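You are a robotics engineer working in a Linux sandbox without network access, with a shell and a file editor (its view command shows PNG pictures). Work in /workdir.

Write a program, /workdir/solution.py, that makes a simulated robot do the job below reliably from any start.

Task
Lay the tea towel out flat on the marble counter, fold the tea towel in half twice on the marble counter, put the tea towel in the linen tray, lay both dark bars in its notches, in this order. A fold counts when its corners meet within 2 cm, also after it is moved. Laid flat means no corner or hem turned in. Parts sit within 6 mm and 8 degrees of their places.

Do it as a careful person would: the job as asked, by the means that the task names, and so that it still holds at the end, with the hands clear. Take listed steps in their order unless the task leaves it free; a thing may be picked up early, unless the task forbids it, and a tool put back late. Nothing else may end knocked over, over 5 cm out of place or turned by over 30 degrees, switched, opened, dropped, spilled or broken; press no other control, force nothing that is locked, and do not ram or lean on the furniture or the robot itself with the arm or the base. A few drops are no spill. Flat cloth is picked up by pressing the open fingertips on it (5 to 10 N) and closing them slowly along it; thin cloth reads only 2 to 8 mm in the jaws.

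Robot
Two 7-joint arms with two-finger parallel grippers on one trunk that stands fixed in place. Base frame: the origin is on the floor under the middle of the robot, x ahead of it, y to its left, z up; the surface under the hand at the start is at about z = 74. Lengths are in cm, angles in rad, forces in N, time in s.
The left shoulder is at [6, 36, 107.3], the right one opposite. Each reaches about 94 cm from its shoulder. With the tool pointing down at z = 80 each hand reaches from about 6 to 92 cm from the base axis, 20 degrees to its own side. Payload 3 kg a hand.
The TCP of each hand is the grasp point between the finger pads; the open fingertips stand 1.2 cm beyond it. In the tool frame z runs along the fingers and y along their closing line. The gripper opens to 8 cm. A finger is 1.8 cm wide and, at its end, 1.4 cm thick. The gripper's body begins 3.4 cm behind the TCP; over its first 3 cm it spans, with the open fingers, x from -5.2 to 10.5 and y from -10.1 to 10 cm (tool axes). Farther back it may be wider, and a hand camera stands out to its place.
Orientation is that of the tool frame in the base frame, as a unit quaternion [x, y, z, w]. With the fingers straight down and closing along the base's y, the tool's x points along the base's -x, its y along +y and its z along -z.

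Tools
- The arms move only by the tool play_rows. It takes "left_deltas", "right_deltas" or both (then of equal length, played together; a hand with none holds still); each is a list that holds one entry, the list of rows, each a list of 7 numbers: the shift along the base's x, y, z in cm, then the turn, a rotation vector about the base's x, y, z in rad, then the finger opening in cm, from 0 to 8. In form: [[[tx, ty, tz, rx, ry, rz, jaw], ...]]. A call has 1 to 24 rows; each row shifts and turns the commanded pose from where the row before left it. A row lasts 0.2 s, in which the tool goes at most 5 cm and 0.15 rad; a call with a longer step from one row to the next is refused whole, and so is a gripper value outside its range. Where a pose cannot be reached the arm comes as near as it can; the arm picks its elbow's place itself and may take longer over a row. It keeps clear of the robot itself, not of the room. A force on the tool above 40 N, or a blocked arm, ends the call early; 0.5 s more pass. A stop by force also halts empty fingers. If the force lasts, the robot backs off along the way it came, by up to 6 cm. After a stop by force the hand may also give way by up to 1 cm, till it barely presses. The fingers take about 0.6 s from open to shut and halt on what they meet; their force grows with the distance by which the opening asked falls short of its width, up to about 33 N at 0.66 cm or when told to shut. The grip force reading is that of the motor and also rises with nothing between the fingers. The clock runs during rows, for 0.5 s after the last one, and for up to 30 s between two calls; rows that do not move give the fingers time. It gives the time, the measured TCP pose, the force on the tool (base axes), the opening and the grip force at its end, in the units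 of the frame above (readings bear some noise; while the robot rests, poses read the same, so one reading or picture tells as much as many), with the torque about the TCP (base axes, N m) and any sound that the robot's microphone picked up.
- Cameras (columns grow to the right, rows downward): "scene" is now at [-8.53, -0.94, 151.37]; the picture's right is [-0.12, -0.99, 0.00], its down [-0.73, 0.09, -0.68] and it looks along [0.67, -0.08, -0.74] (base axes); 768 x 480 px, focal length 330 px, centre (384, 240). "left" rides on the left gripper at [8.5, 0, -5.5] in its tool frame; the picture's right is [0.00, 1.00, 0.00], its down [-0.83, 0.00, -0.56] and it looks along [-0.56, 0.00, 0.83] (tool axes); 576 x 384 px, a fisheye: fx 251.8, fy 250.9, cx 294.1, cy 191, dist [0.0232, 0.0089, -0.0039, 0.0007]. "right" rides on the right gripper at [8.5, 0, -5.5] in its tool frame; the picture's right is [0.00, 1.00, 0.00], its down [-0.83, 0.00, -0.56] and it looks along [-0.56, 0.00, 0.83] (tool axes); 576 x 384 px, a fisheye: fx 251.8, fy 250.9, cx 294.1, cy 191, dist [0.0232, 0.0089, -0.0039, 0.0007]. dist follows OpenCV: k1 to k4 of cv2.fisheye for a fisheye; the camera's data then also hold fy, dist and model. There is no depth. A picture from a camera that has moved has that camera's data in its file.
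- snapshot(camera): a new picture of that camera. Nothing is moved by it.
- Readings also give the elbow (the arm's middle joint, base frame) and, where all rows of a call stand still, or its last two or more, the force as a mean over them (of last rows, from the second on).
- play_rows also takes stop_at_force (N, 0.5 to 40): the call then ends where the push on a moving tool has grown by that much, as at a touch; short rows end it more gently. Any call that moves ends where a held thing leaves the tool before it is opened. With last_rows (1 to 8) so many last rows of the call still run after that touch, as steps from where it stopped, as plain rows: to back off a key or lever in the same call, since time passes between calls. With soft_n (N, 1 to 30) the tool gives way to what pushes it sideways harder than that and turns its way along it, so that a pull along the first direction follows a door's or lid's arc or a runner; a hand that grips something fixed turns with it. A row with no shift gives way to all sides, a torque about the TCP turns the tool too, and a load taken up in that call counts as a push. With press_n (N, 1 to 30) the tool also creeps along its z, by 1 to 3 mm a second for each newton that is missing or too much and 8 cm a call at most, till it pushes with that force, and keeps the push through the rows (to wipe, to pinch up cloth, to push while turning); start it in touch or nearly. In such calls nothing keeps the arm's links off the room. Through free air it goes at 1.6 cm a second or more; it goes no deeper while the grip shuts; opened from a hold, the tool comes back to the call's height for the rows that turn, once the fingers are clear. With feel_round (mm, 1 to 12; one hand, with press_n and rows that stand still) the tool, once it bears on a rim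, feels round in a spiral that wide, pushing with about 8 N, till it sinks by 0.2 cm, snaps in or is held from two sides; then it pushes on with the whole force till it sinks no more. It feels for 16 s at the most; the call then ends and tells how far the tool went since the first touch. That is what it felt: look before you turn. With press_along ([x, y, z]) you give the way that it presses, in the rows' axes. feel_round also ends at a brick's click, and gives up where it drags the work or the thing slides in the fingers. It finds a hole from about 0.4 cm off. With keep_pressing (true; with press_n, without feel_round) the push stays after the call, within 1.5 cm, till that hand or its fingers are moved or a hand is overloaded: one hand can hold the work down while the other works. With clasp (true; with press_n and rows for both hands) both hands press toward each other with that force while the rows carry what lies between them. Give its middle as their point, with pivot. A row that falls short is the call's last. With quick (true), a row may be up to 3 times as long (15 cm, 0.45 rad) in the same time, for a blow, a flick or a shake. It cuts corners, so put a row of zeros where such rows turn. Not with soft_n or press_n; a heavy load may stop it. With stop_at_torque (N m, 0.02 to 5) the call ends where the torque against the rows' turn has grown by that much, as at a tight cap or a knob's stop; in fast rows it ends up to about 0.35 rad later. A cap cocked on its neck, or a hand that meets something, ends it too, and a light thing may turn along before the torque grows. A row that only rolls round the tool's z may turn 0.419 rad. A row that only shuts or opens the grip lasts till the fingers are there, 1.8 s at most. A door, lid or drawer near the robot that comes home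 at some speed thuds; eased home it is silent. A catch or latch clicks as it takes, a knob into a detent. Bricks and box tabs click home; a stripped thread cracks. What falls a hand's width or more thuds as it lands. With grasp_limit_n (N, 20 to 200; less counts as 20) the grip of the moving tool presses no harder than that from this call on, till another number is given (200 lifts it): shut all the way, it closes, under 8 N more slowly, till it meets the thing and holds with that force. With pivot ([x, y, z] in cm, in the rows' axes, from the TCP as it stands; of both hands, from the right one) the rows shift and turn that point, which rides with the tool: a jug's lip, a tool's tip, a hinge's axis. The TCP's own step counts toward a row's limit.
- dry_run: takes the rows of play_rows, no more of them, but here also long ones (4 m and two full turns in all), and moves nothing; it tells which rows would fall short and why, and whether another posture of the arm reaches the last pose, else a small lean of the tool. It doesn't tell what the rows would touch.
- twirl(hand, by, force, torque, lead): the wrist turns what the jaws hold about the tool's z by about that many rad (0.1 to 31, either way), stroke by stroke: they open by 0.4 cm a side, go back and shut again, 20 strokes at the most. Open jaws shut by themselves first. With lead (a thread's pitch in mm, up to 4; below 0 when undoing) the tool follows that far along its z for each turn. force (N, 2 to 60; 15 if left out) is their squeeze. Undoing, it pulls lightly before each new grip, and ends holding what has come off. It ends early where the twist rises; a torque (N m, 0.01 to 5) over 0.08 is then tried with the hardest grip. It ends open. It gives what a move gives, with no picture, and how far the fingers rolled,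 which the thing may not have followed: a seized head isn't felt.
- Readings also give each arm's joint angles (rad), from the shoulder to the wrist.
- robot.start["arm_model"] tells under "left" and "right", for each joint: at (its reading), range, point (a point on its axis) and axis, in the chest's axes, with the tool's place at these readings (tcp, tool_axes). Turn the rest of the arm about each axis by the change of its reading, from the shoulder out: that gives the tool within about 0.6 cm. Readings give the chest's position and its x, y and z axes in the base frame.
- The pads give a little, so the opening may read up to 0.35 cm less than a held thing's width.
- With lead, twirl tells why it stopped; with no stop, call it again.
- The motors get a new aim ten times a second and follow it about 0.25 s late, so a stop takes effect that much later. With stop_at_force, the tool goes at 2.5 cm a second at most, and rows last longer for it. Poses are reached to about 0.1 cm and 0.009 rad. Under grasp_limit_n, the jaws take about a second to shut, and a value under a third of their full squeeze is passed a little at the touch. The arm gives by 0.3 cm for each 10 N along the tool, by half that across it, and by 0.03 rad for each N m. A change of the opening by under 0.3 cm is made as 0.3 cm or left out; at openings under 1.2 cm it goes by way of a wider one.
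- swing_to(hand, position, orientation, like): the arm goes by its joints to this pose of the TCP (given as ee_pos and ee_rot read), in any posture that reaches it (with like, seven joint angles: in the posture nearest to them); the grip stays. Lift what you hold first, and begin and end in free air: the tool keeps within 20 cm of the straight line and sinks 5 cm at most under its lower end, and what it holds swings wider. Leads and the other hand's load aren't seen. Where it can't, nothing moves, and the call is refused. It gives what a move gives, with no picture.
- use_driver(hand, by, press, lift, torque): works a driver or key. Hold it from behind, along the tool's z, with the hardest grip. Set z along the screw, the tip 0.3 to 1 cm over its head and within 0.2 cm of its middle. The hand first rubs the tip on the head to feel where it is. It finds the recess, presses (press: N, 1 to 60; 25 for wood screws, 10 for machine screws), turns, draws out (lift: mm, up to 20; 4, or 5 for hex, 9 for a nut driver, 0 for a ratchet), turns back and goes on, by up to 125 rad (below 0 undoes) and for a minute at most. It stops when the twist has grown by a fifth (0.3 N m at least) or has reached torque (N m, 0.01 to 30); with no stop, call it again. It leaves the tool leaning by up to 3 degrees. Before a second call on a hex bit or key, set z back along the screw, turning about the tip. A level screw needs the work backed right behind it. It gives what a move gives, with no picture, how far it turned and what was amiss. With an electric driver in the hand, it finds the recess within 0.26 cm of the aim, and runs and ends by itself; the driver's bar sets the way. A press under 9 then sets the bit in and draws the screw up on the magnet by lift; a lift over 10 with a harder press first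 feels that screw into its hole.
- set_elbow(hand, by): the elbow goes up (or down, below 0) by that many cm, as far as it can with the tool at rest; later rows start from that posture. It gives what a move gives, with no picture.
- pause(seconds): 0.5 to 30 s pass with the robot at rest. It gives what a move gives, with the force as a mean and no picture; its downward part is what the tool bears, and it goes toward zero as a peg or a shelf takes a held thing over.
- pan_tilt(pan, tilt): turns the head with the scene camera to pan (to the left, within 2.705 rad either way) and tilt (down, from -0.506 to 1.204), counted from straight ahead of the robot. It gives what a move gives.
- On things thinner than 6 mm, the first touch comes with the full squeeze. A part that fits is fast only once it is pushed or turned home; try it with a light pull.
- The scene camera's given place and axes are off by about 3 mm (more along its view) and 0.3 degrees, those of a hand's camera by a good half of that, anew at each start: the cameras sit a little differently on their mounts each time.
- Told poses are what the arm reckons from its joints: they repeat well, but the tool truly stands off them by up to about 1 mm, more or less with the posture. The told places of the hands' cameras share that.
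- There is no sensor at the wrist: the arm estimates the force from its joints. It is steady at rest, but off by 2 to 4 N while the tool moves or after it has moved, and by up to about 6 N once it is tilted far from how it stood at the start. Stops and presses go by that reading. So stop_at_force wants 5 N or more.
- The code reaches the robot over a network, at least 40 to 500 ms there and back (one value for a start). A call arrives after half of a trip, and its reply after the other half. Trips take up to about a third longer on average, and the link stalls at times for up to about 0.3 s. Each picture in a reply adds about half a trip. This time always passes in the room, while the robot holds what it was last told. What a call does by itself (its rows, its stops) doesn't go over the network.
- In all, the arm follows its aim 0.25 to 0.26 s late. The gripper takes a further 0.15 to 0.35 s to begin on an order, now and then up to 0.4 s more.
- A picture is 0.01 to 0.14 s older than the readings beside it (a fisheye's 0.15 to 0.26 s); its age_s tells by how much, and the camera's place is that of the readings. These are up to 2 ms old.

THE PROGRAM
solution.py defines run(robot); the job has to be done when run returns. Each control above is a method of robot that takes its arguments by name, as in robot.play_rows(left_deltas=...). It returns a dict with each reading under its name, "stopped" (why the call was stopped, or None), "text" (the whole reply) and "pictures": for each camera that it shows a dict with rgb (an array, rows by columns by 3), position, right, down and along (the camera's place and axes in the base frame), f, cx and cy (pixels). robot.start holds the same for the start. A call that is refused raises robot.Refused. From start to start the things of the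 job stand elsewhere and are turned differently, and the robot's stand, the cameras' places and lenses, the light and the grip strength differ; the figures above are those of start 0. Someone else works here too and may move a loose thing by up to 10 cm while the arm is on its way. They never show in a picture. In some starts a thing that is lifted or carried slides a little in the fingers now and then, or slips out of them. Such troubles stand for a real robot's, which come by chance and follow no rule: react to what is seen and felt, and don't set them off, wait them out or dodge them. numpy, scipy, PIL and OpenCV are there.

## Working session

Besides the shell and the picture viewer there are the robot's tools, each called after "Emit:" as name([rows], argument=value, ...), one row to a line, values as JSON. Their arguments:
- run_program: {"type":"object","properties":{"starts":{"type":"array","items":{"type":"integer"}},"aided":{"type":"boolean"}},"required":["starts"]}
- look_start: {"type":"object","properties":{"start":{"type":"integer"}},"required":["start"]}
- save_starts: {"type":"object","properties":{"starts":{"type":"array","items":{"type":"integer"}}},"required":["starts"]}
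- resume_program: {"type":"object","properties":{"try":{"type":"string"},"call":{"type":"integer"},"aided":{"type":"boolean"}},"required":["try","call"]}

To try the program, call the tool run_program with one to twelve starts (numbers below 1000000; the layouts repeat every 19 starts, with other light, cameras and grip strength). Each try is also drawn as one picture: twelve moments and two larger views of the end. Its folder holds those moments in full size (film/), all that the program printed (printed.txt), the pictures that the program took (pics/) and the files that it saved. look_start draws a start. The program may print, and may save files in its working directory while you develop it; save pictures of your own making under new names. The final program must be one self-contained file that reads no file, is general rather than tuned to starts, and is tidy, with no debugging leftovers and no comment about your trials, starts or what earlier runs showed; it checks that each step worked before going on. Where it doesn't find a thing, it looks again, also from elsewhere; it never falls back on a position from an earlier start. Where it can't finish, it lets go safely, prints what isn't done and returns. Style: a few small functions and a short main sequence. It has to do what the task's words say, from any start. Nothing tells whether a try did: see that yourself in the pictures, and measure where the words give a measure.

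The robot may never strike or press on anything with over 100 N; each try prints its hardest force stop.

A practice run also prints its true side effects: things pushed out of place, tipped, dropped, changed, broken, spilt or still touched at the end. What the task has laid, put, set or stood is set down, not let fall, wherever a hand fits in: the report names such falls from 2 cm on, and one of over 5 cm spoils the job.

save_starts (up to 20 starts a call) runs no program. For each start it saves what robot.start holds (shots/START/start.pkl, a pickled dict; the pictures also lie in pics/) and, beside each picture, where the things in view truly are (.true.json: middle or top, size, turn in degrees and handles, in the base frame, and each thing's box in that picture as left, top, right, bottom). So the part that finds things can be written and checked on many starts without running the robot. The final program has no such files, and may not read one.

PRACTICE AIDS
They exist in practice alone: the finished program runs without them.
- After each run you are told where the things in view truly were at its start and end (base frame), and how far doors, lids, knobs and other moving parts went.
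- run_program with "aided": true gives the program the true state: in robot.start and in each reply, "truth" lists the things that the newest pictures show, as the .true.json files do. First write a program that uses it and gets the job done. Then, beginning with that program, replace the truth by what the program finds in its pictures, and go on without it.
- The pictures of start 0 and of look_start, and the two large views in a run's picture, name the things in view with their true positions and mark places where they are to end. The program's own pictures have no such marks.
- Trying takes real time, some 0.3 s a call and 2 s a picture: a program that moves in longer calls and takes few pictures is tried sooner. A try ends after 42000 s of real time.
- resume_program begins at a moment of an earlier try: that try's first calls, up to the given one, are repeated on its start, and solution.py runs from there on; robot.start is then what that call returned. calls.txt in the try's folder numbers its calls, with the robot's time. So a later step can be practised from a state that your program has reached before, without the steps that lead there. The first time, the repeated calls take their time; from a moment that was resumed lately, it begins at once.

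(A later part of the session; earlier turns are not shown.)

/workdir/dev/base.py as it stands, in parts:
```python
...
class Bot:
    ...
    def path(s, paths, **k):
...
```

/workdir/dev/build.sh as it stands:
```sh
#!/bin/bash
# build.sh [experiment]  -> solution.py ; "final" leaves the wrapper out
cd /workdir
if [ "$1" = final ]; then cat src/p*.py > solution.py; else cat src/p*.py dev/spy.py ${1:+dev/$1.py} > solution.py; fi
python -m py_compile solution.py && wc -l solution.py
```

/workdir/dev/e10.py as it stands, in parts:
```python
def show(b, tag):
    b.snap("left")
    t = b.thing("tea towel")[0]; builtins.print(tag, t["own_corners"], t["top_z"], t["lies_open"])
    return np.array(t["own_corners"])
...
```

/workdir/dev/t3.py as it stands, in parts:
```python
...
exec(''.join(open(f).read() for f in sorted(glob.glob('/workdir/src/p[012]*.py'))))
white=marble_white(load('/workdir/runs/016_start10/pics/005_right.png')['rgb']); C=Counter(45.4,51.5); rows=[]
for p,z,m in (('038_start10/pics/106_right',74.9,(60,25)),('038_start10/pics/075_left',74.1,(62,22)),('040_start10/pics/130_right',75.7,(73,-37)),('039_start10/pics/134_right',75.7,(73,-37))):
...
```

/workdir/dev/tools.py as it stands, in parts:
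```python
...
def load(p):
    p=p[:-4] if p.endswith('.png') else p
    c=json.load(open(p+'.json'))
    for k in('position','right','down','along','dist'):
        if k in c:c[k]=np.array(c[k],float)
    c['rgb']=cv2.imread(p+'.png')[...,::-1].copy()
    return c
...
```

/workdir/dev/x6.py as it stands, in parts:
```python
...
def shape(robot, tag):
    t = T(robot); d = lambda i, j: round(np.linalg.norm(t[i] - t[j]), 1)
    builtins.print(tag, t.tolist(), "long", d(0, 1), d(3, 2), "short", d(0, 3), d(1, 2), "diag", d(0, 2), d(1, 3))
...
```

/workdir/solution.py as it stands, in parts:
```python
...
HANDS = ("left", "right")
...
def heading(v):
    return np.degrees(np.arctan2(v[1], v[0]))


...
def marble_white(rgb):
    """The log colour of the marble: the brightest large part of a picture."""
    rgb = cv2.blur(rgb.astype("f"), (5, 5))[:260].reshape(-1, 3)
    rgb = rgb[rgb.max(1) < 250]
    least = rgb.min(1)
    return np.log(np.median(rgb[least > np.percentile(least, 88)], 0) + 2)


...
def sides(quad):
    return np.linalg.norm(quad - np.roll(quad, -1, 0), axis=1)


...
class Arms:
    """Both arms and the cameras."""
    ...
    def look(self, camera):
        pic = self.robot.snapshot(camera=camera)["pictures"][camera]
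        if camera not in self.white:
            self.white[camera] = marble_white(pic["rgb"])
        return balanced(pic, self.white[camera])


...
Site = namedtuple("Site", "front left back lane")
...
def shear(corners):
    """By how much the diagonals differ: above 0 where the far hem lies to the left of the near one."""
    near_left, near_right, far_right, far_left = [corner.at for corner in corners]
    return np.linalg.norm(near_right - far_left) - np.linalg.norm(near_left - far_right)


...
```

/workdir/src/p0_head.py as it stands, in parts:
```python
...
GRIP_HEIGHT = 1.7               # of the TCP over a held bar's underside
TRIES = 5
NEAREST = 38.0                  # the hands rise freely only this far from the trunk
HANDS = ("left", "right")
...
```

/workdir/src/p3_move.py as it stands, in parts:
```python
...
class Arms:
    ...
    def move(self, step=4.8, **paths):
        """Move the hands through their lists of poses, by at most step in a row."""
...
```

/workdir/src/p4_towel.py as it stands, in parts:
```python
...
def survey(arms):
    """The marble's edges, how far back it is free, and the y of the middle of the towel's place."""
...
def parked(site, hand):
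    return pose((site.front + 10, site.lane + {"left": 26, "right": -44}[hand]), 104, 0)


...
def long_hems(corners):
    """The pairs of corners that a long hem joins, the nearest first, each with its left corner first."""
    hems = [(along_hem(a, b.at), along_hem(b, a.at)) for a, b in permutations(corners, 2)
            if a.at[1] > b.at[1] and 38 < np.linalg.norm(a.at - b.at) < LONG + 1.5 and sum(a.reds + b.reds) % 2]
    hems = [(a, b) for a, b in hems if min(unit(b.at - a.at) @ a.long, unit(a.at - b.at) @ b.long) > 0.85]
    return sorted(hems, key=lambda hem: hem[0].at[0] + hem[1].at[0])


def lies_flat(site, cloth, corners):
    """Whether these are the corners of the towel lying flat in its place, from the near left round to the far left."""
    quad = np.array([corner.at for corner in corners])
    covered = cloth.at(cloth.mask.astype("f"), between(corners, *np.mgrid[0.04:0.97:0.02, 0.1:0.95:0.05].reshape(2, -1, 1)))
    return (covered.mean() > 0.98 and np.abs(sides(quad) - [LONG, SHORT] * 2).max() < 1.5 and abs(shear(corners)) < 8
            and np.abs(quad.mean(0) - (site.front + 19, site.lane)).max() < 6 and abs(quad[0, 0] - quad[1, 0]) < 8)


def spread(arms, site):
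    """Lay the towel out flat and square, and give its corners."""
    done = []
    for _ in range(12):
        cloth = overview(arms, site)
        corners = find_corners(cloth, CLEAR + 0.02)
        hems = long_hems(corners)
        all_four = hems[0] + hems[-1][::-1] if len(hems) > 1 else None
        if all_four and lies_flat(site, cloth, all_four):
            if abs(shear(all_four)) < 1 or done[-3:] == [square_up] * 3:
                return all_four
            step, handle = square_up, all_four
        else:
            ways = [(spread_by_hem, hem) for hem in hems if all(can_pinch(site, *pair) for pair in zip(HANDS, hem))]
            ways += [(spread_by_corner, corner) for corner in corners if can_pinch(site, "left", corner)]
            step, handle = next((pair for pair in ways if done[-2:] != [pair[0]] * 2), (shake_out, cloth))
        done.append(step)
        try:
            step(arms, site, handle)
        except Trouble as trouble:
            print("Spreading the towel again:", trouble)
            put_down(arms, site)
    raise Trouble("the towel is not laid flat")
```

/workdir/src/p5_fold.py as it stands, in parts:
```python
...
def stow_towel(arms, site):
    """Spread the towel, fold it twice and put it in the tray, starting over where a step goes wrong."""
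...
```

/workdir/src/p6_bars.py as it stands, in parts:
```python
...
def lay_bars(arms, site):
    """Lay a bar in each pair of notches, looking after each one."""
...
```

```bash
cd /workdir; cat src/p5_fold.py src/p6_bars.py; cat dev/spy.py dev/story.py
```

```text
# ---------------------------------------------------------------- folding

def check_size(quad, length, width, slack):
    if np.abs(sides(quad) - [length, width] * 2).max() > slack:
        raise Trouble("the fold is not even")
    return quad


def hem_middle(near, far, side):
    """Where the short hem on the left (1) or right (-1) is pinched to fold the towel."""
    along = -side * left_of(unit(far.at - near.at))
    return Edge((near.at + far.at) / 2 + 2.5 * along, along, np.zeros(2))


def fold_once(arms, site, corners):
    """Lift the towel by the middles of its short hems and lay it down doubled, with the open edge to the robot."""
    ends = {"left": (corners[0], corners[3], 1), "right": (corners[1], corners[2], -1)}
    arms.jaw.update(left=4.8, right=4.8)
    arms.move(**{hand: [over(hand, hem_middle(*end), 92)] for hand, end in ends.items()})
    for hand, (near, far, side) in ends.items():
        cloth = Cloth(arms.look(hand), site)
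        ends[hand] = refit(cloth, near), refit(cloth, far), side
    arms.pinch(4.8, 7, **{hand: hem_middle(*end) for hand, end in ends.items()})
    left, right = arms.at("left"), arms.at("right")
    span, x = np.linalg.norm(left - right), max(site.front - 2, NEAREST - 2)
    arms.move(step=3, **abreast(site.lane, span, ((left[0] + right[0]) / 2, 94), (x, 94)))
    arms.rest(1)
    arms.move(step=2.5, **abreast(site.lane, span, (x + 5, 90.5), (x + 13, 87.5), (x + 19, 83), (x + 23, 76.8)))
    arms.release(6, *HANDS)


def see_strip(arms, site):
    arms.move(right=[parked(site, "right")])
    cloth = view(arms, site, "left", (max(site.front - 2, NEAREST - 2) + 16, site.lane), 103, TOP + 0.4)
    return check_size(in_order(outline(cloth), way(0)), LONG + 0.6, SHORT / 2 + 0.4, 2.2)


def fold_end(arms, strip, side):
    """Fold the strip's left (1) or right (-1) end on to the other, if the pinch there catches both layers."""
    across = left_of(unit(strip[1] - strip[0]))
    start, end = [near + 8.5 * unit(far - near) for near, far in (strip[[0, 3]], strip[[1, 2]])][::side]
    along = unit(end - start)
    at = lambda point, onward, z: pose(point + onward * along, z, heading(across))
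    arms.pinch(5.3, 10, left=Edge(start, across, along))
    depth = (arms.at("left")[:2] - start) @ along
    arms.move(step=2.5, left=[at(start, depth + 3, 80)])
    if arms.opening("left") < 0.34:
        arms.move(step=2, left=[at(start, depth, 76.6)])
        arms.release(7, "left")
        return False
    arms.move(step=2.5, left=[at(start, depth + 9, 87), at(start, depth + 20, 91), at(end, -depth - 11, 87),
                              at(end, -depth - 4, 81), at(end, 0.1 - depth, 76.6)])
    arms.release(7, "left")
    return True


def fold_again(arms, site, side):
    """Fold the strip, from the given side if its layers can be caught there, and tell from which side it was."""
    for side in (side, -side, side):
        if fold_end(arms, see_strip(arms, site), side):
            return side
    raise Trouble("the pinch catches one layer only")


# ---------------------------------------------------------------- into the tray

def see_tray(arms, site):
    """The tray's pose, and the picture that shows it."""
    arms.jaw["right"] = 8
    for x, y in ((11, -86), (14, -78), (14, -94), (22, -86)):
        arms.move(right=[pose((site.front + x, site.left + y), 106, 0)])
        pic = arms.look("right")
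        for tray in find_boxes(pic, site, TRAY_BOX):
            return tray, pic
    raise Trouble("the tray does not show")


def slide_to_edge(arms, site, side):
    """Slide the folded towel till its four corners stand out over the counter's front edge; give their y."""
    goal, inward = np.array([site.front - OVERHANG, site.lane - 9]), way(52 * side)
    at = (max(site.front - 2, NEAREST - 2) + 14, site.lane - 13 * side)
    for _ in range(4):
        quad = outline(view(arms, site, "left", at, 99, TOP + 0.9), site.front + 1)
        quad = check_size(in_order(quad, way(heading(inward) - 52 * side)), LONG / 2 + 0.3, SHORT / 2 + 0.5, 2.5)
        corner, opposite = quad[[1, 3] if side > 0 else [0, 2]]
        inward = unit(opposite - corner)
        if abs(corner[0] - goal[0]) < 0.5 and abs(heading(inward)) < 8:
            return corner[1]
        shift, turn = goal + 12 * way(0) - corner - 12 * inward, -heading(inward)
        count = min(20, 3 + int(max(np.linalg.norm(shift) / 1.3, abs(turn) / 5)))
        arms.jaw["left"] = 8
        arms.touch_down(left=pose(corner + 12 * inward, TOUCH, -turn / 2))
        arms.press(4, left=[[*shift / count, 0, 0, 0, np.radians(turn) / count, 8]] * count)
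        arms.rise("left")
        at, inward = goal + (14, 0), way(0)
    raise Trouble("the towel does not slide to the edge")


def take_corners(arms, site, y):
    """Scoop the overhanging corners up with the lower finger, grip them by their faces and lift the towel."""
    lean = np.clip(65 - 2.3 * (41 - site.front), 40, 65)
    fingers, upward = way(lean - 90), way(lean)
    scoop = np.array([(-4.5, -4.4, 8), (-1.2, -4.4, 8), (-1.3, -3.4, 7), (-1.6, -2.3, 6), (-1.9, -1.3, 5), (-1.9, -0.5, 4),
                      (-1.2, -0.3, 3.4), (-0.6, -0.2, 2.8), (-0.6, 0, 2), (-0.6, 0.1, 1.4)])
    tips, widths = scoop[:, :2], scoop[:, 2]
    tips[:-3, 1] = np.maximum(tips[:-3, 1], 2.1 - widths[:-3] * upward[1])
    path = tips + (site.front, TOP) - 1.2 * fingers + widths[:, None] / 2 * upward
    spot = lambda x, z, tilt=lean: pose((x, y), z, 90, tilt)
    arms.jaw["right"] = 8
    arms.move(left=[parked(site, "left")] * 2, right=[spot(site.front + 8, 94, 0), spot(path[0, 0], 82)])
    arms.move(step=2, right=[spot(*path[0]), spot(*path[1])])
    arms.play({"right": [[dx, 0, dz, 0, 0, 0, w] for (dx, dz), w in zip(np.diff(path[1:], axis=0), widths[2:])]})
    arms.grip(0, "right")
    if arms.opening("right") < 0.34:
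        arms.grip(4, "right")
        arms.move(step=2, right=[spot(*path[-1] - 5 * fingers)])
        raise Trouble("the grip missed the corners")
    arms.move(step=2.5, right=[spot(site.front, 81, lean - 10), spot(site.front + 5, 93, 20), spot(site.front + 14, 104, 0)])


def lay_in_tray(arms, tray, side):
    """Lay the towel down along its diagonal, so that the held corners end in the tray's far right corner."""
    back = way(tray.angle + 142)
    at = lambda distance, z: pose(tray.at + (distance - 14.25) * back + 0.8 * way(tray.angle + 90), z,
                                  tray.angle - 38 - 90 * side)
    arms.move(step=3, right=[at(36, 106), at(36, 102.5)])
    arms.rest(0.5)
    arms.move(step=2, right=[at(27, 100), at(17, 93), at(10, 85), at(7, 80.5)])
    arms.feel(10, right=[at(5, 77.5)])
    arms.slip_off(-3.3 * back, "right")


def check_stowed(arms, site):
    """Make sure that the towel lies folded in the tray."""
    tray, _ = see_tray(arms, site)
    quad = outline(view(arms, site, "right", tray.at - (2, 0), 100, TOP + 1.7))
    check_size(in_order(quad, way(tray.angle)), SHORT / 2 + 0.5, LONG / 2 + 0.3, 2)
    if np.linalg.norm(quad.mean(0) - tray.at) > 3.5:
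        raise Trouble("the towel is not in the tray")


def stow_towel(arms, site):
    """Spread the towel, fold it twice and put it in the tray, starting over where a step goes wrong."""
    for _ in range(TRIES):
        try:
            corners = spread(arms, site)
            fold_once(arms, site, corners)
            side = fold_again(arms, site, 1 if shear(corners) > 0 else -1)
            y = slide_to_edge(arms, site, side)
            tray, _ = see_tray(arms, site)
            take_corners(arms, site, y)
            lay_in_tray(arms, tray, side)
            return check_stowed(arms, site)
        except Trouble as trouble:
            print("Starting over with the towel:", trouble)
            put_down(arms, site)
    raise Trouble("the towel is not folded and in the tray, and no bar is laid")


# ---------------------------------------------------------------- the bars

def over_bar(bar, z):
    return pose(bar.at, z, bar.angle)


def take_bar(arms, site, bar, bottom):
    """Look at a bar again from close by and grip it by its middle; give where it lay."""
    arms.jaw["right"] = 3.1
    arms.move(right=[pose(bar.at - 3 * way(bar.angle), 94, bar.angle)])
    if bottom == TOP:
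        bar = fit_box(arms.look("right"), bar_box(bottom), bar)
        if not bar:
            raise Trouble("the bar is no longer where it was")
    spot = over_bar(bar._replace(at=bar.at - 0.2 * way(bar.angle - 90)), bottom + GRIP_HEIGHT)
    arms.move(right=[raised(spot, 84), raised(spot, max(79.5, spot[2] + 3))])
    if arms.feel(10, right=[spot]) and arms.at("right")[2] > spot[2] + 0.5:
        raise Trouble("something is in the fingers' way")
    arms.grip(0, "right")
    if abs(arms.opening("right") - BAR[1]) > 0.4:
        raise Trouble("the grip missed the bar")
    return bar


def seat_bar(arms, line):
    """Lower the held bar into a pair of notches, feeling for them where it comes down on the rim."""
    seated, clear = NOTCH_FLOOR + GRIP_HEIGHT, RIM + GRIP_HEIGHT + 1.2
    wiggle = [[*way(line.angle + 90) * 0.15 * x, 0, 0, 0, 0.02 * turn, 0]
              for x, turn in ((1, 0), (-2, 0), (1, 0), (0, 1), (0, -1), (0, -1), (0, 1))]
    for miss in (0, 0.35, -0.35, 0.7, -0.7, 0):
        spot = over_bar(line._replace(at=line.at + miss * way(line.angle - 90)), clear)
        arms.move(step=3, right=[arms.here("right", clear), spot])
        if not arms.feel(6, right=[raised(spot, seated - 0.8)]):
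            break
        if arms.at("right")[2] > seated + 0.35:
            arms.press(5, right=wiggle)
        if arms.at("right")[2] < seated + 0.35:
            return
    raise Trouble("the bar does not find the notches")


def move_bar(arms, site, bar, bottom, line):
    """Bring a bar into a pair of notches, or else set it back down."""
    try:
        bar = take_bar(arms, site, bar, bottom)
        seat_bar(arms, line)
    except Trouble as trouble:
        print("Laying a bar again:", trouble)
        if arms.holds("right"):
            with suppress(Trouble):
                arms.move(step=3, right=[arms.here("right", 82), over_bar(bar, 82)])
                arms.feel(6, right=[over_bar(bar, bottom + GRIP_HEIGHT - 0.5)])
    arms.release(3.1, "right")


def stray_bars(pic, site, tray, filled):
    """The bars that lie in no notch, each with the height of its underside, the one nearest to the robot first."""
    in_tray = lambda bar: np.abs([(bar.at - tray.at) @ way(tray.angle + turn) / size
                                  for turn, size in zip((0, 90), TRAY)]).max() < 0.5
    loose = [(bar, TOP) for bar in find_boxes(pic, site, bar_box(TOP)) if not in_tray(bar)
             and all(abs((bar.at - line.at) @ way(tray.angle)) > 5 for line in filled)]
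    fallen = [(bar, NOTCH_FLOOR - 0.3) for bar in find_boxes(pic, site, bar_box(NOTCH_FLOOR)) if in_tray(bar)
              and all(np.linalg.norm(bar.at - line.at) > 3 for line in filled)]
    return sorted(loose, key=lambda found: found[0].at[0]) + fallen


def lay_bars(arms, site):
    """Lay a bar in each pair of notches, looking after each one."""
    for _ in range(10):
        tray, pic = see_tray(arms, site)
        lines = [notch_line(tray, end) for end in (1, -1)]
        shifts = [bar_shift(pic, line) for line in lines]
        filled = [line for line, shift in zip(lines, shifts) if shift is not None]
        for line, shift in zip(lines, shifts):
            if shift is None:
                for bar, bottom in stray_bars(pic, site, tray, filled)[:1]:
                    move_bar(arms, site, bar, bottom, line)
                break
            if abs(shift) > 0.4:
                move_bar(arms, site, line._replace(at=line.at + shift * way(line.angle)), NOTCH_FLOOR, line)
                break
        else:
            return
    raise Trouble("the bars are not both in their notches")


def run(robot):
    arms = Arms(robot)
    try:
        site = survey(arms)
        stow_towel(arms, site)
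        lay_bars(arms, site)
        print("The towel lies folded in the tray, under both bars.")
    except Trouble as trouble:
        print("Not done:", trouble)
        with suppress(Trouble):
            arms.release(4, *HANDS)


# ---- dev wrapper
import builtins, os, sys, traceback
START = int(os.getcwd().split("start")[-1])
def log(*a):
    with open("log.txt", "a") as f: builtins.print(*a, file=f)
def print(*a):
    log("**", *a)
class Spy:
    def __init__(s, robot): s.r = robot; s.start = robot.start; s.Refused = robot.Refused; s.n = 0; s.seen = {}; s.truth = robot.start.get("truth")
    def __getattr__(s, name):
        def f(**k):
            r = getattr(s.r, name)(**k); s.n += 1
            who = ">".join(fr.name for fr in traceback.extract_stack()[:-1] if fr.filename == f.__code__.co_filename and fr.name not in ("run", "_run", "play", "trial", "spread", "take_long_hem", "pinch_corners", "<listcomp>", "<dictcomp>", "<module>"))
            line = f"{s.n} [{r.get('t', 0):.0f}] {who}"
            if name == "snapshot": line += " " + k["camera"]
            else:
                for h in HANDS:
                    if h + "_deltas" in k: line += f" {h[0].upper()}{np.round(r[h + '_ee_pos'], 1).tolist()} F{np.round(r[h + '_force']).astype(int).tolist()} o{r[h + '_opening']}".replace(", ", ",")
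                if r.get("stopped"): line += " STOP " + r["stopped"][:70]
            s.truth = r.get("truth") or s.truth
            for t in r.get("truth") or []:
                if t["name"] == "tea towel":
                    v = f"{t['own_corners']} {t['lies_open']} {t['top_z']}".replace(", ", ",")
                    if v != s.seen.get("t"): line += "\n      T " + v
                    s.seen["t"] = v
            log(line)
            return r
        return f
_find = find_corners
def find_corners(cloth, limit=0.2):
    cs = _find(cloth, 0.14)
    log("   corners", [(np.round(c.at, 1).tolist(), round(heading(c.long)), c.reds, round(float(c.misfit), 3)) for c in cs[:6]])
    return [c for c in cs if c.misfit < limit]
_fit = fit_corner
def fit_corner(*a):
    c = _fit(*a)
    if sys._getframe(1).f_code.co_name != "find_corners": log("   refit", np.round(c.at, 1).tolist(), round(heading(c.long)), c.reds, round(float(c.misfit), 3))
    return c
_run = globals().get("run")
def run(robot):
    try: (globals().get("trial") or _run)(Spy(robot))
    except Exception:
        log("** " + traceback.format_exc()[-400:].replace("\n", " "))
import sys,re,glob,numpy as np
# one line a try: the sequence of steps with outcomes
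for d in sorted(glob.glob(f'runs/{int(sys.argv[1]):03d}_start*'),key=lambda s:int(s.split('start')[1])):
    L=open(d+'/log.txt').read().split('\n'); T=None; out=[]; last=''
    for i,l in enumerate(L):
        if l.startswith('      T'): T=np.array(eval(l.split()[1])); op=l.split()[2]
        elif l.startswith('**'):
            m=re.sub(r'np\.float64|array','',l[3:]); out.append('{'+(m[-70:] if 'Error' in m or 'Trouble' in m else m.replace('Spreading the towel again: ','')[:int(sys.argv[2]) if len(sys.argv)>2 else 45])+'}')
        elif l[:1].isdigit():
            n,t,who=l.split()[:3]
            if re.search(r'(^|>)pinch$',who) and re.search(r' o0[.\d]*',l):
                s=''
                for h,p,o in re.findall(r' ([LR])(\[[^]]*\]) F\S+ o([\d.]+)',l):
                    p=np.array(eval(p)); k=np.linalg.norm(T-p,axis=1).argmin(); s+=f'{h}c{k}({np.linalg.norm((T[k]-p)[:2]):.0f},{o})'
                out.append(f"{n}{'tip' if 'tip' in who else ''}:{s}")
            for w in ('trail','lay_diagonal','lay_flat'):
                if who.startswith(w) and not last.startswith(w): out.append({'trail':'~','lay_diagonal':'△','lay_flat':'LAY'}[w])
            if who.endswith('view>look') and last.startswith('view') and out and out[-1]=='LAY': out[-1]=f'LAY{n}={op}'
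            if 'STOP' in l: out.append(f"!{n}:{l.split('STOP')[1].split(':')[-1][:32]}")
            last=who
    print(d[9:].replace('start','s'),t,' '.join(out))
```

```bash
cd /workdir; ls runs | tail -5; ls runs/040_start10 runs/040_start10/pics | head -60; ls shots | head -30; cat shots/0/pics/*scene.true.json | head -c 4000; cat dev/tools.py; cat dev/t_tray.py
```

```text
037_start10
038_start10
039_start10
040_start10
041_start10
runs/040_start10:
calls.txt
film
film.png
log.txt
pics
printed.txt
solution.py

runs/040_start10/pics:
108_right.json
108_right.png
114_right.json
114_right.png
119_right.json
119_right.png
122_right.json
122_right.png
127_right.json
127_right.png
130_right.json
130_right.png
0
1
10
11
12
13
14
15
16
17
18
2
3
4
5
6
7
8
9
{"time_s": 0.0, "things": [{"name": "tea towel", "centre": [66.6, 24.0, 76.1], "corners": [[51.0, 19.4, 74.1], [57.3, 14.7, 74.2], [79.5, 32.3, 75.3], [73.3, 34.6, 74.4]], "top_z": 81.4, "own_corners": [[51.0, 19.4, 74.1], [65.8, 16.9, 74.1], [74.7, 32.6, 74.1], [68.4, 25.5, 81.4]], "lies_open": 0.22, "box": [247, 209, 307, 275]}, {"name": "marble counter", "top": [75.0, -9.0, 74.0], "size": [101.0, 59.0], "yaw": 90.0}, {"name": "linen tray", "top": [73.5, -47.0, 74.8], "size": [21.6, 26.8], "yaw": -90.0}, {"name": "dark bar", "centre": [51.5, -42.7, 74.8], "size": [24.4, 1.6, 1.6], "yaw": -93.0, "tilt": 0, "foot_top_z": [74.0, 75.6], "box": [457, 247, 538, 258]}, {"name": "dark bar", "centre": [56.5, -46.5, 74.8], "size": [24.4, 1.6, 1.6], "yaw": -92.0, "tilt": 0, "foot_top_z": [74.0, 75.6], "box": [464, 233, 542, 245]}, {"name": "wing nut", "centre": [55.0, 47.5, 75.2], "size": [4.2, 1.7, 2.3], "yaw": -120.0, "tilt": 0, "foot_top_z": [74.0, 76.3], "box": [183, 267, 196, 276]}, {"name": "thick washer", "centre": [66.5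, 48.5, 74.4], "size": [2.5, 2.5, 0.8], "yaw": -90.0, "tilt": 0, "foot_top_z": [74.0, 74.8], "box": [193, 240, 203, 248]}, {"name": "pusher block", "centre": [74.0, 47.5, 75.8], "size": [4.0, 4.0, 3.6], "yaw": -90.0, "tilt": 0, "foot_top_z": [74.0, 77.6], "box": [196, 215, 214, 232]}, {"name": "linen tray", "centre": [73.5, -47.0, 76.3], "size": [22.8, 28.0, 4.6], "yaw": -90.0, "tilt": 0, "foot_top_z": [74.0, 78.6], "box": [445, 172, 539, 237]}, {"name": "wing nut", "centre": [59.5, 54.5, 75.2], "size": [4.2, 1.7, 2.3], "yaw": -70.0, "tilt": 0, "foot_top_z": [74.0, 76.3], "box": [160, 257, 177, 266]}]}import cv2,numpy as np,json,pickle,glob,os,sys
def proj(c,P):
    d=np.asarray(P,float)-c['position']
    x,y,z=d@c['right'],d@c['down'],d@c['along']
    if 'dist' in c:
        r=np.maximum(np.hypot(x,y),1e-9);th=np.arctan2(r,z);k=c['dist']
        td=th*(1+k[0]*th**2+k[1]*th**4+k[2]*th**6+k[3]*th**8)
        return np.stack([c['cx']+c['f']*td*x/r,c['cy']+c['fy']*td*y/r],-1)
    return np.stack([c['cx']+c['f']*x/z,c['cy']+c['f']*y/z],-1)
def load(p):
    p=p[:-4] if p.endswith('.png') else p
    c=json.load(open(p+'.json'))
    for k in('position','right','down','along','dist'):
        if k in c:c[k]=np.array(c[k],float)
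    c['rgb']=cv2.imread(p+'.png')[...,::-1].copy()
    return c
def top(c,x0,x1,y0,y1,s,z=74.1):
    X,Y=np.meshgrid(x1-np.arange(int((x1-x0)*s))/s,y1-np.arange(int((y1-y0)*s))/s,indexing='ij')
    uv=proj(c,np.stack([X,Y,np.full_like(X,z)],-1)).astype('f')
    return cv2.remap(c['rgb'][...,::-1].copy(),uv[...,0],uv[...,1],cv2.INTER_CUBIC)
def truth(i,name):
    out=[]
    for c in('scene','left','right'):
        for x in json.load(open(f'/workdir/shots/{i}/pics/000_{c}.true.json'))['things']:
            x.pop('box',None)
            if x['name']==name and x not in out: out.append(x)
    return out
def grid(ims,n):
    h=max(i.shape[0] for i in ims);w=max(i.shape[1] for i in ims)
    ims=[cv2.copyMakeBorder(i,0,h-i.shape[0],0,w-i.shape[1],0) for i in ims]
    while len(ims)%n: ims.append(ims[0]*0)
    return np.vstack([np.hstack(ims[i:i+n]) for i in range(0,len(ims),n)])
def picpath(spec):
    """'14.1.8' -> picture of call 8 in run 14, start 1"""
    r,s,c=map(int,spec.split('.')); d=f'/workdir/runs/{r:03d}_start{s}'
    looks=[int(l.split()[0]) for l in open(d+'/log.txt') if '>look ' in l or ' look ' in l]
    ps=sorted((p for p in glob.glob(d+'/pics/*.png') if not os.path.basename(p).startswith('000')),key=lambda p:int(os.path.basename(p).split('_')[0]))
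    return ps[len(ps)-len(looks)+looks.index(c)]
def true_corners(spec):
    r,s,c=map(int,spec.split('.')); T=None; seen=False
    for l in open(f'/workdir/runs/{r:03d}_start{s}/log.txt'):
        if l[0].isdigit():
            if seen: break
            seen=int(l.split()[0])==c
        if l.startswith('      T'): T=np.array(eval(l.split()[1]))
    return T
def layout(i):
    t=truth(i%19,'marble counter')[0]['top']; return t[0]-29.5,t[1]
def survey_white(spec,cam):
    r,s,c=map(int,spec.split('.'))
    ds=[d for d in sorted(glob.glob(f'/workdir/runs/*_start{s}')) if int(os.path.basename(d)[:3])<=r and glob.glob(d+f'/pics/00[45]_{cam}.png')]
    return load(glob.glob(ds[-1]+f'/pics/00[45]_{cam}.png')[0])['rgb']
import sys;sys.path.insert(0,'/workdir/dev')
from tools import *
exec(''.join(open(f).read() for f in sorted(glob.glob('/workdir/src/p[012]*.py'))))
S=lambda P,at=0:[np.round(np.r_[p.at-at,p.angle],2).tolist() for p in P]
for p in sorted(glob.glob('/workdir/runs/014_start*/pics/005_right.png')):
    s=int(p.split('start')[1].split('/')[0]); F,cy=layout(s); c=load(p); pic=balanced(c,marble_white(c['rgb'])); C=Counter(F,cy+50.5)
    t=truth(s%19,'linen tray')[1]; bars=truth(s%19,'dark bar')
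    print(s,S(find_boxes(pic,C,TRAY_BOX),t['centre'][:2]),[np.round(min((b.at-x['centre'][:2] for x in bars),key=np.linalg.norm),1).tolist() for b in find_boxes(pic,C,bar_box(74))])
for w,C,ps in (('runs/016_start10/pics/005_right',Counter(45.4,51.5),['038_start10/pics/130','039_start10/pics/134','040_start10/pics/130','033_start10/pics/122']),('shots/2/pics/000_right',Counter(40.4,46.5),['008_start2/pics/164','008_start2/pics/200'])):
    white=marble_white(load('/workdir/'+w)['rgb'])
    for p in ps:
        pic=balanced(load(f'/workdir/runs/{p}_right'),white); q=in_order(outline(Cloth(pic,C,75.7)),way(0)); print(p,S(find_boxes(pic,C,TRAY_BOX)),S(find_boxes(pic,C,bar_box(77.3))),sides(q).round(1))
```

```bash
cd /workdir; cat > dev/spy.py <<'EOF'


# ---- dev wrapper
import builtins, os, sys, traceback, json
START = int(os.getcwd().split("start")[-1]) if "start" in os.getcwd() else 0
def log(*a):
    with open("log.txt", "a") as f: builtins.print(*a, file=f)
def print(*a):
    log("**", *a)
R = lambda v, n=1: str(np.round(np.asarray(v, float), n).tolist()).replace(", ", ",")
class Spy:
    def __init__(s, robot): s.r = robot; s.start = robot.start; s.Refused = robot.Refused; s.n = 0; s.seen = {}; s.truth = robot.start.get("truth")
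    def __getattr__(s, name):
        def f(**k):
            r = getattr(s.r, name)(**k); s.n += 1
            who = ">".join(fr.name for fr in traceback.extract_stack()[:-1] if fr.filename == f.__code__.co_filename and fr.name not in ("run", "_run", "play", "trial", "stow_towel", "g", "pinch_corners", "<listcomp>", "<dictcomp>", "<module>"))
            line = f"{s.n} [{r.get('t', 0):.0f}] {who}"
            if name == "snapshot": line += " " + k["camera"]
            else:
                for h in HANDS:
                    if h + "_deltas" in k: line += f" {h[0].upper()}{R(r[h + '_ee_pos'])} F{np.round(r[h + '_force']).astype(int).tolist()} o{r[h + '_opening']}".replace(", ", ",")
                if r.get("stopped"): line += " STOP " + r["stopped"][:70]
            s.truth = r.get("truth") or s.truth
            new = {}
            for t in r.get("truth") or []:
                if t["name"] == "tea towel": new["T"] = f"{t['own_corners']} {t['lies_open']} {t['top_z']}".replace(", ", ",")
                if t["name"] == "linen tray" and "centre" in t: new["Y"] = R(t["centre"] + [t["yaw"]])
                if t["name"] == "dark bar": new["B"] = (new.get("B", "") + " " + R(t["centre"] + [t["yaw"], t["tilt"]])).strip()
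            for key, v in new.items():
                if v != s.seen.get(key): line += f"\n      {key} " + v
                s.seen[key] = v
            log(line)
            return r
        return f
_find = find_corners
def find_corners(cloth, limit=0.2):
    cs = _find(cloth, 0.14)
    log("   corners", [(np.round(c.at, 1).tolist(), round(heading(c.long)), c.reds, round(float(c.misfit), 3)) for c in cs[:6]])
    return [c for c in cs if c.misfit < limit]
def spied(name, show, only=lambda caller: True):
    inner = globals()[name]
    def g(*a, **k):
        r = inner(*a, **k)
        if only(sys._getframe(1).f_code.co_name): log("   " + name, show(r, *a))
        return r
    globals()[name] = g
P = lambda p: p and R(np.r_[p.at, p.angle], 2)
spied("fit_corner", lambda c, *a: f"{R(c.at)} {round(heading(c.long))} {c.reds} {c.misfit:.3f}", lambda caller: caller != "find_corners")
spied("in_order", lambda q, *a: f"{R(q)} sides {R(sides(q))}")
spied("find_boxes", lambda r, pic, c, box: f"{box.size} {box.bottom} " + " ".join(map(P, r)))
spied("fit_box", lambda r, *a: P(r), lambda caller: caller != "find_boxes")
spied("bar_shift", lambda r, *a: r and round(r, 2))
spied("survey", lambda r, *a: R(r))
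spied("lies_flat", lambda r, site, cloth, cs: f"{r} sides {R(sides(np.array([c.at for c in cs])))} shear {shear(cs):.2f}")
_run = globals().get("run")
def run(robot):
    try: (globals().get("trial") or _run)(Spy(robot))
    except Exception:
        log("** " + traceback.format_exc()[-400:].replace("\n", " "))
EOF
cat > dev/smoke.py <<'EOF'
import sys;sys.path.insert(0,'/workdir/dev')
from tools import *
os.chdir('/tmp'); 
if os.path.exists('log.txt'): os.remove('log.txt')
exec(open('/workdir/solution.py').read())
class Fake:
    class Refused(Exception): pass
    def __init__(s):
        s.start=pickle.load(open('/workdir/shots/10/start.pkl','rb')); s.st={k:v for k,v in s.start.items() if k!='pictures'}; s.pics=[]; s.hold=0.5; s.t=0
    def play_rows(s,**k):
        n=set()
        for h in HANDS:
            if h+'_deltas' in k:
                rows=np.array(k[h+'_deltas'][0]); n.add(len(rows)); assert 1<=len(rows)<=24 and rows.shape[1]==7
                assert np.linalg.norm(rows[:,:3],axis=1).max()<=5 and np.linalg.norm(rows[:,3:6],axis=1).max()<=.15 and 0<=rows[:,6].min()<=rows[:,6].max()<=8
                s.st[h+'_ee_pos']=(np.array(s.st[h+'_ee_pos'])+rows[:,:3].sum(0)).tolist(); r=Rotation.from_quat(s.st[h+'_ee_rot'])
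                for x in rows: r=Rotation.from_rotvec(x[3:6])*r
                s.st[h+'_ee_rot']=r.as_quat().tolist(); s.st[h+'_opening']=max(rows[-1,6],s.hold)
        assert len(n)==1; s.t+=.2*n.pop()+.5
        return {**s.st,'stopped':None,'t':s.t}
    def pause(s,seconds): return {**s.st,'stopped':None}
    def snapshot(s,camera):
        p=s.pics.pop(0) if len(s.pics)>1 else s.pics[0]
        return {'pictures':{camera:load(p)}}
f=Fake(); arms=Arms(Spy(f)); site=Site(45.2,51.2,84.5,14.2)
for h in HANDS: arms.white[h]=marble_white(load(glob.glob(f'/workdir/runs/016_start10/pics/00[45]_{h}.png')[0])['rgb'])
def attempt(fn,*a,pics=None):
    if pics: f.pics=['/workdir/runs/'+p for p in pics]
    try:
        r=fn(*a); builtins.print(fn.__name__,'ok',str(r)[:100].replace('\n',' ')); return r
    except Trouble as e: builtins.print(fn.__name__,'Trouble',e)
builtins.print(sorted(os.listdir('/workdir/runs/016_start10/pics'))[::2],sorted(os.listdir('/workdir/runs/038_start10/pics'))[::2])
EOF
dev/build.sh; python dev/smoke.py; grep -n look runs/038_start10/log.txt | head -30
```

```text
1115 solution.py
['000_left.json', '000_right.json', '000_scene.json', '001_scene.json', '004_left.json', '005_right.json', '009_left.json', '011_left.json', '021_left.json', '024_left.json', '035_right.json', '050_right.json', '053_right.json', '074_left.json', '077_left.json', '078_right.json', '085_left.json', '086_right.json', '089_left.json', '090_right.json', '099_left.json', '101_left.json'] ['075_left.json', '101_left.json', '106_right.json', '112_right.json', '114_right.json', '117_right.json', '121_right.json', '124_right.json', '126_right.json', '130_right.json']
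34:20 [0] second>look left
40:24 [0] second>look right
48:29 [0] carry>look right
50:31 [0] carry>look right
55:34 [0] carry>look right
60:37 [0] carry>look right
66:40 [0] carry>look right
70:42 [0] carry>look right
75:45 [0] carry>look right
```

```bash
cd /workdir; grep look runs/016_start10/log.txt | head -30; cat >> dev/smoke.py <<'EOF'
a='016_start10/pics/'
attempt(survey,arms,pics=[a+'001_scene',a+'004_left',a+'005_right'])
cl=attempt(overview,arms,site,pics=[a+'009_left']); cs=find_corners(cl,.12)
attempt(spread_by_corner,arms,site,cs[0],pics=[a+'011_left',a+'035_right'])
attempt(shake_out,arms,site,cl)
for p in ('074_left','089_left','099_left'):
    cl=attempt(overview,arms,site,pics=[a+p]); cs=find_corners(cl,.12); hems=long_hems(cs); builtins.print(len(cs),len(hems))
    if len(hems)>1:
        four=hems[0]+hems[-1][::-1]; lies_flat(site,cl,four)
        attempt(square_up,arms,site,four); attempt(spread_by_hem,arms,site,hems[0]); attempt(fold_once,arms,site,four); break
attempt(fold_again,arms,site,-1,pics=['038_start10/pics/075_left'])
attempt(slide_to_edge,arms,site,-1,pics=['038_start10/pics/101_left'])
tray,pic=attempt(see_tray,arms,site,pics=['038_start10/pics/130_right'])
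attempt(take_corners,arms,site,5.0)
for side in (1,-1): attempt(lay_in_tray,arms,tray,side)
attempt(check_stowed,arms,site)
attempt(lay_bars,arms,site)
attempt(put_down,arms,site)
EOF
python dev/smoke.py 2>&1 | tail -30; grep -v '^[0-9]' /tmp/log.txt | cut -c1-200 | head -60
```

```text
1 [0] survey>look scene
4 [0] survey>look left
5 [0] survey>look right
8 [0] view>look left
10 [0] look left
18 [0] view>look left
20 [0] look left
28 [0] view>look right
39 [0] view>look right
41 [0] look right
57 [0] view>look left
59 [0] fold_once>look left
60 [0] fold_once>look right
66 [0] fold_once>look left
67 [0] fold_once>look right
69 [0] fold_once>look left
70 [0] fold_once>look right
77 [0] fold_again>view>look left
79 [0] fold_again>view>look left
['000_left.json', '000_right.json', '000_scene.json', '001_scene.json', '004_left.json', '005_right.json', '009_left.json', '011_left.json', '021_left.json', '024_left.json', '035_right.json', '050_right.json', '053_right.json', '074_left.json', '077_left.json', '078_right.json', '085_left.json', '086_right.json', '089_left.json', '090_right.json', '099_left.json', '101_left.json'] ['075_left.json', '101_left.json', '106_right.json', '112_right.json', '114_right.json', '117_right.json', '121_right.json', '124_right.json', '126_right.json', '130_right.json']
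g ok Site(front=45.5, left=51.25, back=np.float64(83.0589732744497), lane=np.float64(17.25))
overview ok <__main__.Cloth object at 0x7fbd186638c0>
spread_by_corner Trouble the second corner does not show
shake_out ok None
overview ok <__main__.Cloth object at 0x7fbd2f1af130>
4 2
square_up ok None
spread_by_hem ok None
fold_once ok None
fold_again Trouble the fold is not even
slide_to_edge Trouble the fold is not even
see_tray ok (Pose(at=array([ 73.50537568, -36.91443626]), angle=np.float64(0.018074355195960075)), {'position': 
take_corners ok None
lay_in_tray ok None
lay_in_tray ok None
check_stowed Trouble the fold is not even
lay_bars Trouble the bars are not both in their notches
put_down ok None
   survey [45.5,51.2,83.1,17.2]
   corners [([47.5, 39.8], -56, (0, 1), 0.058), ([79.4, 48.3], -113, (0, 0), 0.097), ([51.4, 33.1], 27, (0, 0), 0.103), ([65.1, 54.3], -54, (0, 1), 0.117), ([69.1, 31.3], 46, (1, 0), 0.132)]
   fit_corner [47.7,39.8] -58 (0, 1) 0.079
   corners [([47.5, 31.0], 54, (0, 0), 0.087), ([46.2, 22.1], -37, (0, 0), 0.109), ([57.9, 51.9], -27, (0, 0), 0.12), ([55.2, 6.6], -3, (0, 0), 0.126), ([69.8, 5.9], 178, (1, 1), 0.128)]
   corners [([47.5, 31.0], 54, (0, 0), 0.087), ([46.2, 22.1], -37, (0, 0), 0.109), ([57.9, 51.9], -27, (0, 0), 0.12), ([55.2, 6.6], -3, (0, 0), 0.126), ([69.8, 5.9], 178, (1, 1), 0.128)]
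   corners [([47.5, 31.0], 54, (0, 0), 0.087), ([46.2, 22.1], -37, (0, 0), 0.109), ([57.9, 51.9], -27, (0, 0), 0.12), ([55.2, 6.6], -3, (0, 0), 0.126), ([69.8, 5.9], 178, (1, 1), 0.128)]
   corners [([47.5, 31.0], 54, (0, 0), 0.087), ([46.2, 22.1], -37, (0, 0), 0.109), ([57.9, 51.9], -27, (0, 0), 0.12), ([55.2, 6.6], -3, (0, 0), 0.126), ([69.8, 5.9], 178, (1, 1), 0.128)]
   corners [([47.1, 36.8], -6, (1, 0), 0.044), ([82.0, 35.6], -87, (0, 0), 0.045), ([47.0, -8.9], 87, (1, 1), 0.073), ([82.0, -10.1], 90, (1, 0), 0.077)]
   lies_flat True sides [45.7,35.0,45.7,34.9] shear -1.86
   fit_corner [47.1,36.7] -92 (0, 1) 0.051
   fit_corner [47.0,-8.9] 88 (1, 1) 0.073
   fit_corner [47.1,36.7] -92 (0, 1) 0.051
   fit_corner [82.0,35.5] -89 (0, 0) 0.044
   fit_corner [47.0,-8.9] 88 (1, 1) 0.073
   fit_corner [82.0,-10.1] 90 (1, 0) 0.077
   in_order [[46.9,35.9],[47.2,-8.6],[81.6,-10.1],[81.6,35.0]] sides [44.5,34.4,45.0,34.7]
   in_order [[50.0,37.2],[50.5,18.2],[63.5,13.9],[65.8,34.3]] sides [19.0,13.7,20.5,16.0]
   find_boxes (28.0, 22.8) 74.0 [73.51,-36.91,0.02]
   find_boxes (28.0, 22.8) 74.0 [73.51,-36.91,0.02]
   in_order [[59.9,-31.4],[63.8,-47.8],[83.6,-47.2],[82.6,-29.4]] sides [16.8,19.8,17.8,22.8]
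   find_boxes (28.0, 22.8) 74.0 [73.51,-36.91,0.02]
   bar_shift None
   bar_shift None
   find_boxes (24.4, 1.6) 74.0 [55.38,-25.4,82.27]
   find_boxes (24.4, 1.6) 77.3 [55.37,-28.07,82.1]
   fit_box [55.38,-25.4,82.27]
** Laying a bar again: the grip missed the bar
   find_boxes (28.0, 22.8) 74.0 [73.51,-36.91,0.02]
   bar_shift None
   bar_shift None
   find_boxes (24.4, 1.6) 74.0 [55.38,-25.4,82.27]
   find_boxes (24.4, 1.6) 77.3 [55.37,-28.07,82.1]
   fit_box [55.38,-25.4,82.27]
** Laying a bar again: the grip missed the bar
   find_boxes (28.0, 22.8) 74.0 [73.51,-36.91,0.02]
   bar_shift None
   bar_shift None
   find_boxes (24.4, 1.6) 74.0 [55.38,-25.4,82.27]
   find_boxes (24.4, 1.6) 77.3 [55.37,-28.07,82.1]
   fit_box [55.38,-25.4,82.27]
** Laying a bar again: the grip missed the bar
   find_boxes (28.0, 22.8) 74.0 [73.51,-36.91,0.02]
   bar_shift None
   bar_shift None
   find_boxes (24.4, 1.6) 74.0 [55.38,-25.4,82.27]
   find_boxes (24.4, 1.6) 77.3 [55.37,-28.07,82.1]
   fit_box [55.38,-25.4,82.27]
** Laying a bar again: the grip missed the bar
   find_boxes (28.0, 22.8) 74.0 [73.51,-36.91,0.02]
   bar_shift None
   bar_shift None
   find_boxes (24.4, 1.6) 74.0 [55.38,-25.4,82.27]
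   find_boxes (24.4, 1.6) 77.3 [55.37,-28.07,82.1]
   fit_box [55.38,-25.4,82.27]
** Laying a bar again: the grip missed the bar
   find_boxes (28.0, 22.8) 74.0 [73.51,-36.91,0.02]
   bar_shift None
   bar_shift None
   find_boxes (24.4, 1.6) 74.0 [55.38,-25.4,82.27]
   find_boxes (24.4, 1.6) 77.3 [55.37,-28.07,82.1]
```

```bash
cd /workdir; sed -i 's/    for _ in range(12):\n        cloth = overview/X/' src/p4_towel.py; python - <<'EOF'
import re
p='/workdir/src/p4_towel.py'; s=open(p).read()
s=s.replace("    for _ in range(12):\n        cloth = overview","    for _ in range(ROUNDS):\n        cloth = overview"); open(p,'w').write(s)
p='/workdir/src/p0_head.py'; s=open(p).read()
s=s.replace("TRIES = 5\n","TRIES, ROUNDS = 5, 12           # fresh starts with the towel, and rounds of looking and acting in a step\n"); open(p,'w').write(s)
p='/workdir/src/p6_bars.py'; s=open(p).read()
s=s.replace("for _ in range(10):","for _ in range(ROUNDS):"); open(p,'w').write(s)
EOF
cat > dev/f1.py <<'EOF'


TRIES, ROUNDS = 1, 7
def trial(robot):
    global ROUNDS
    arms = Arms(robot)
    site = survey(arms)
    try: stow_towel(arms, site)
    except Trouble as trouble: print("Not done:", trouble)
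    ROUNDS = 5
    arms.move(left=[parked(site, "left")])
    try: lay_bars(arms, site)
    except Trouble as trouble: print("Not done:", trouble)
EOF
dev/build.sh f1
```

```text
1128 solution.py
```

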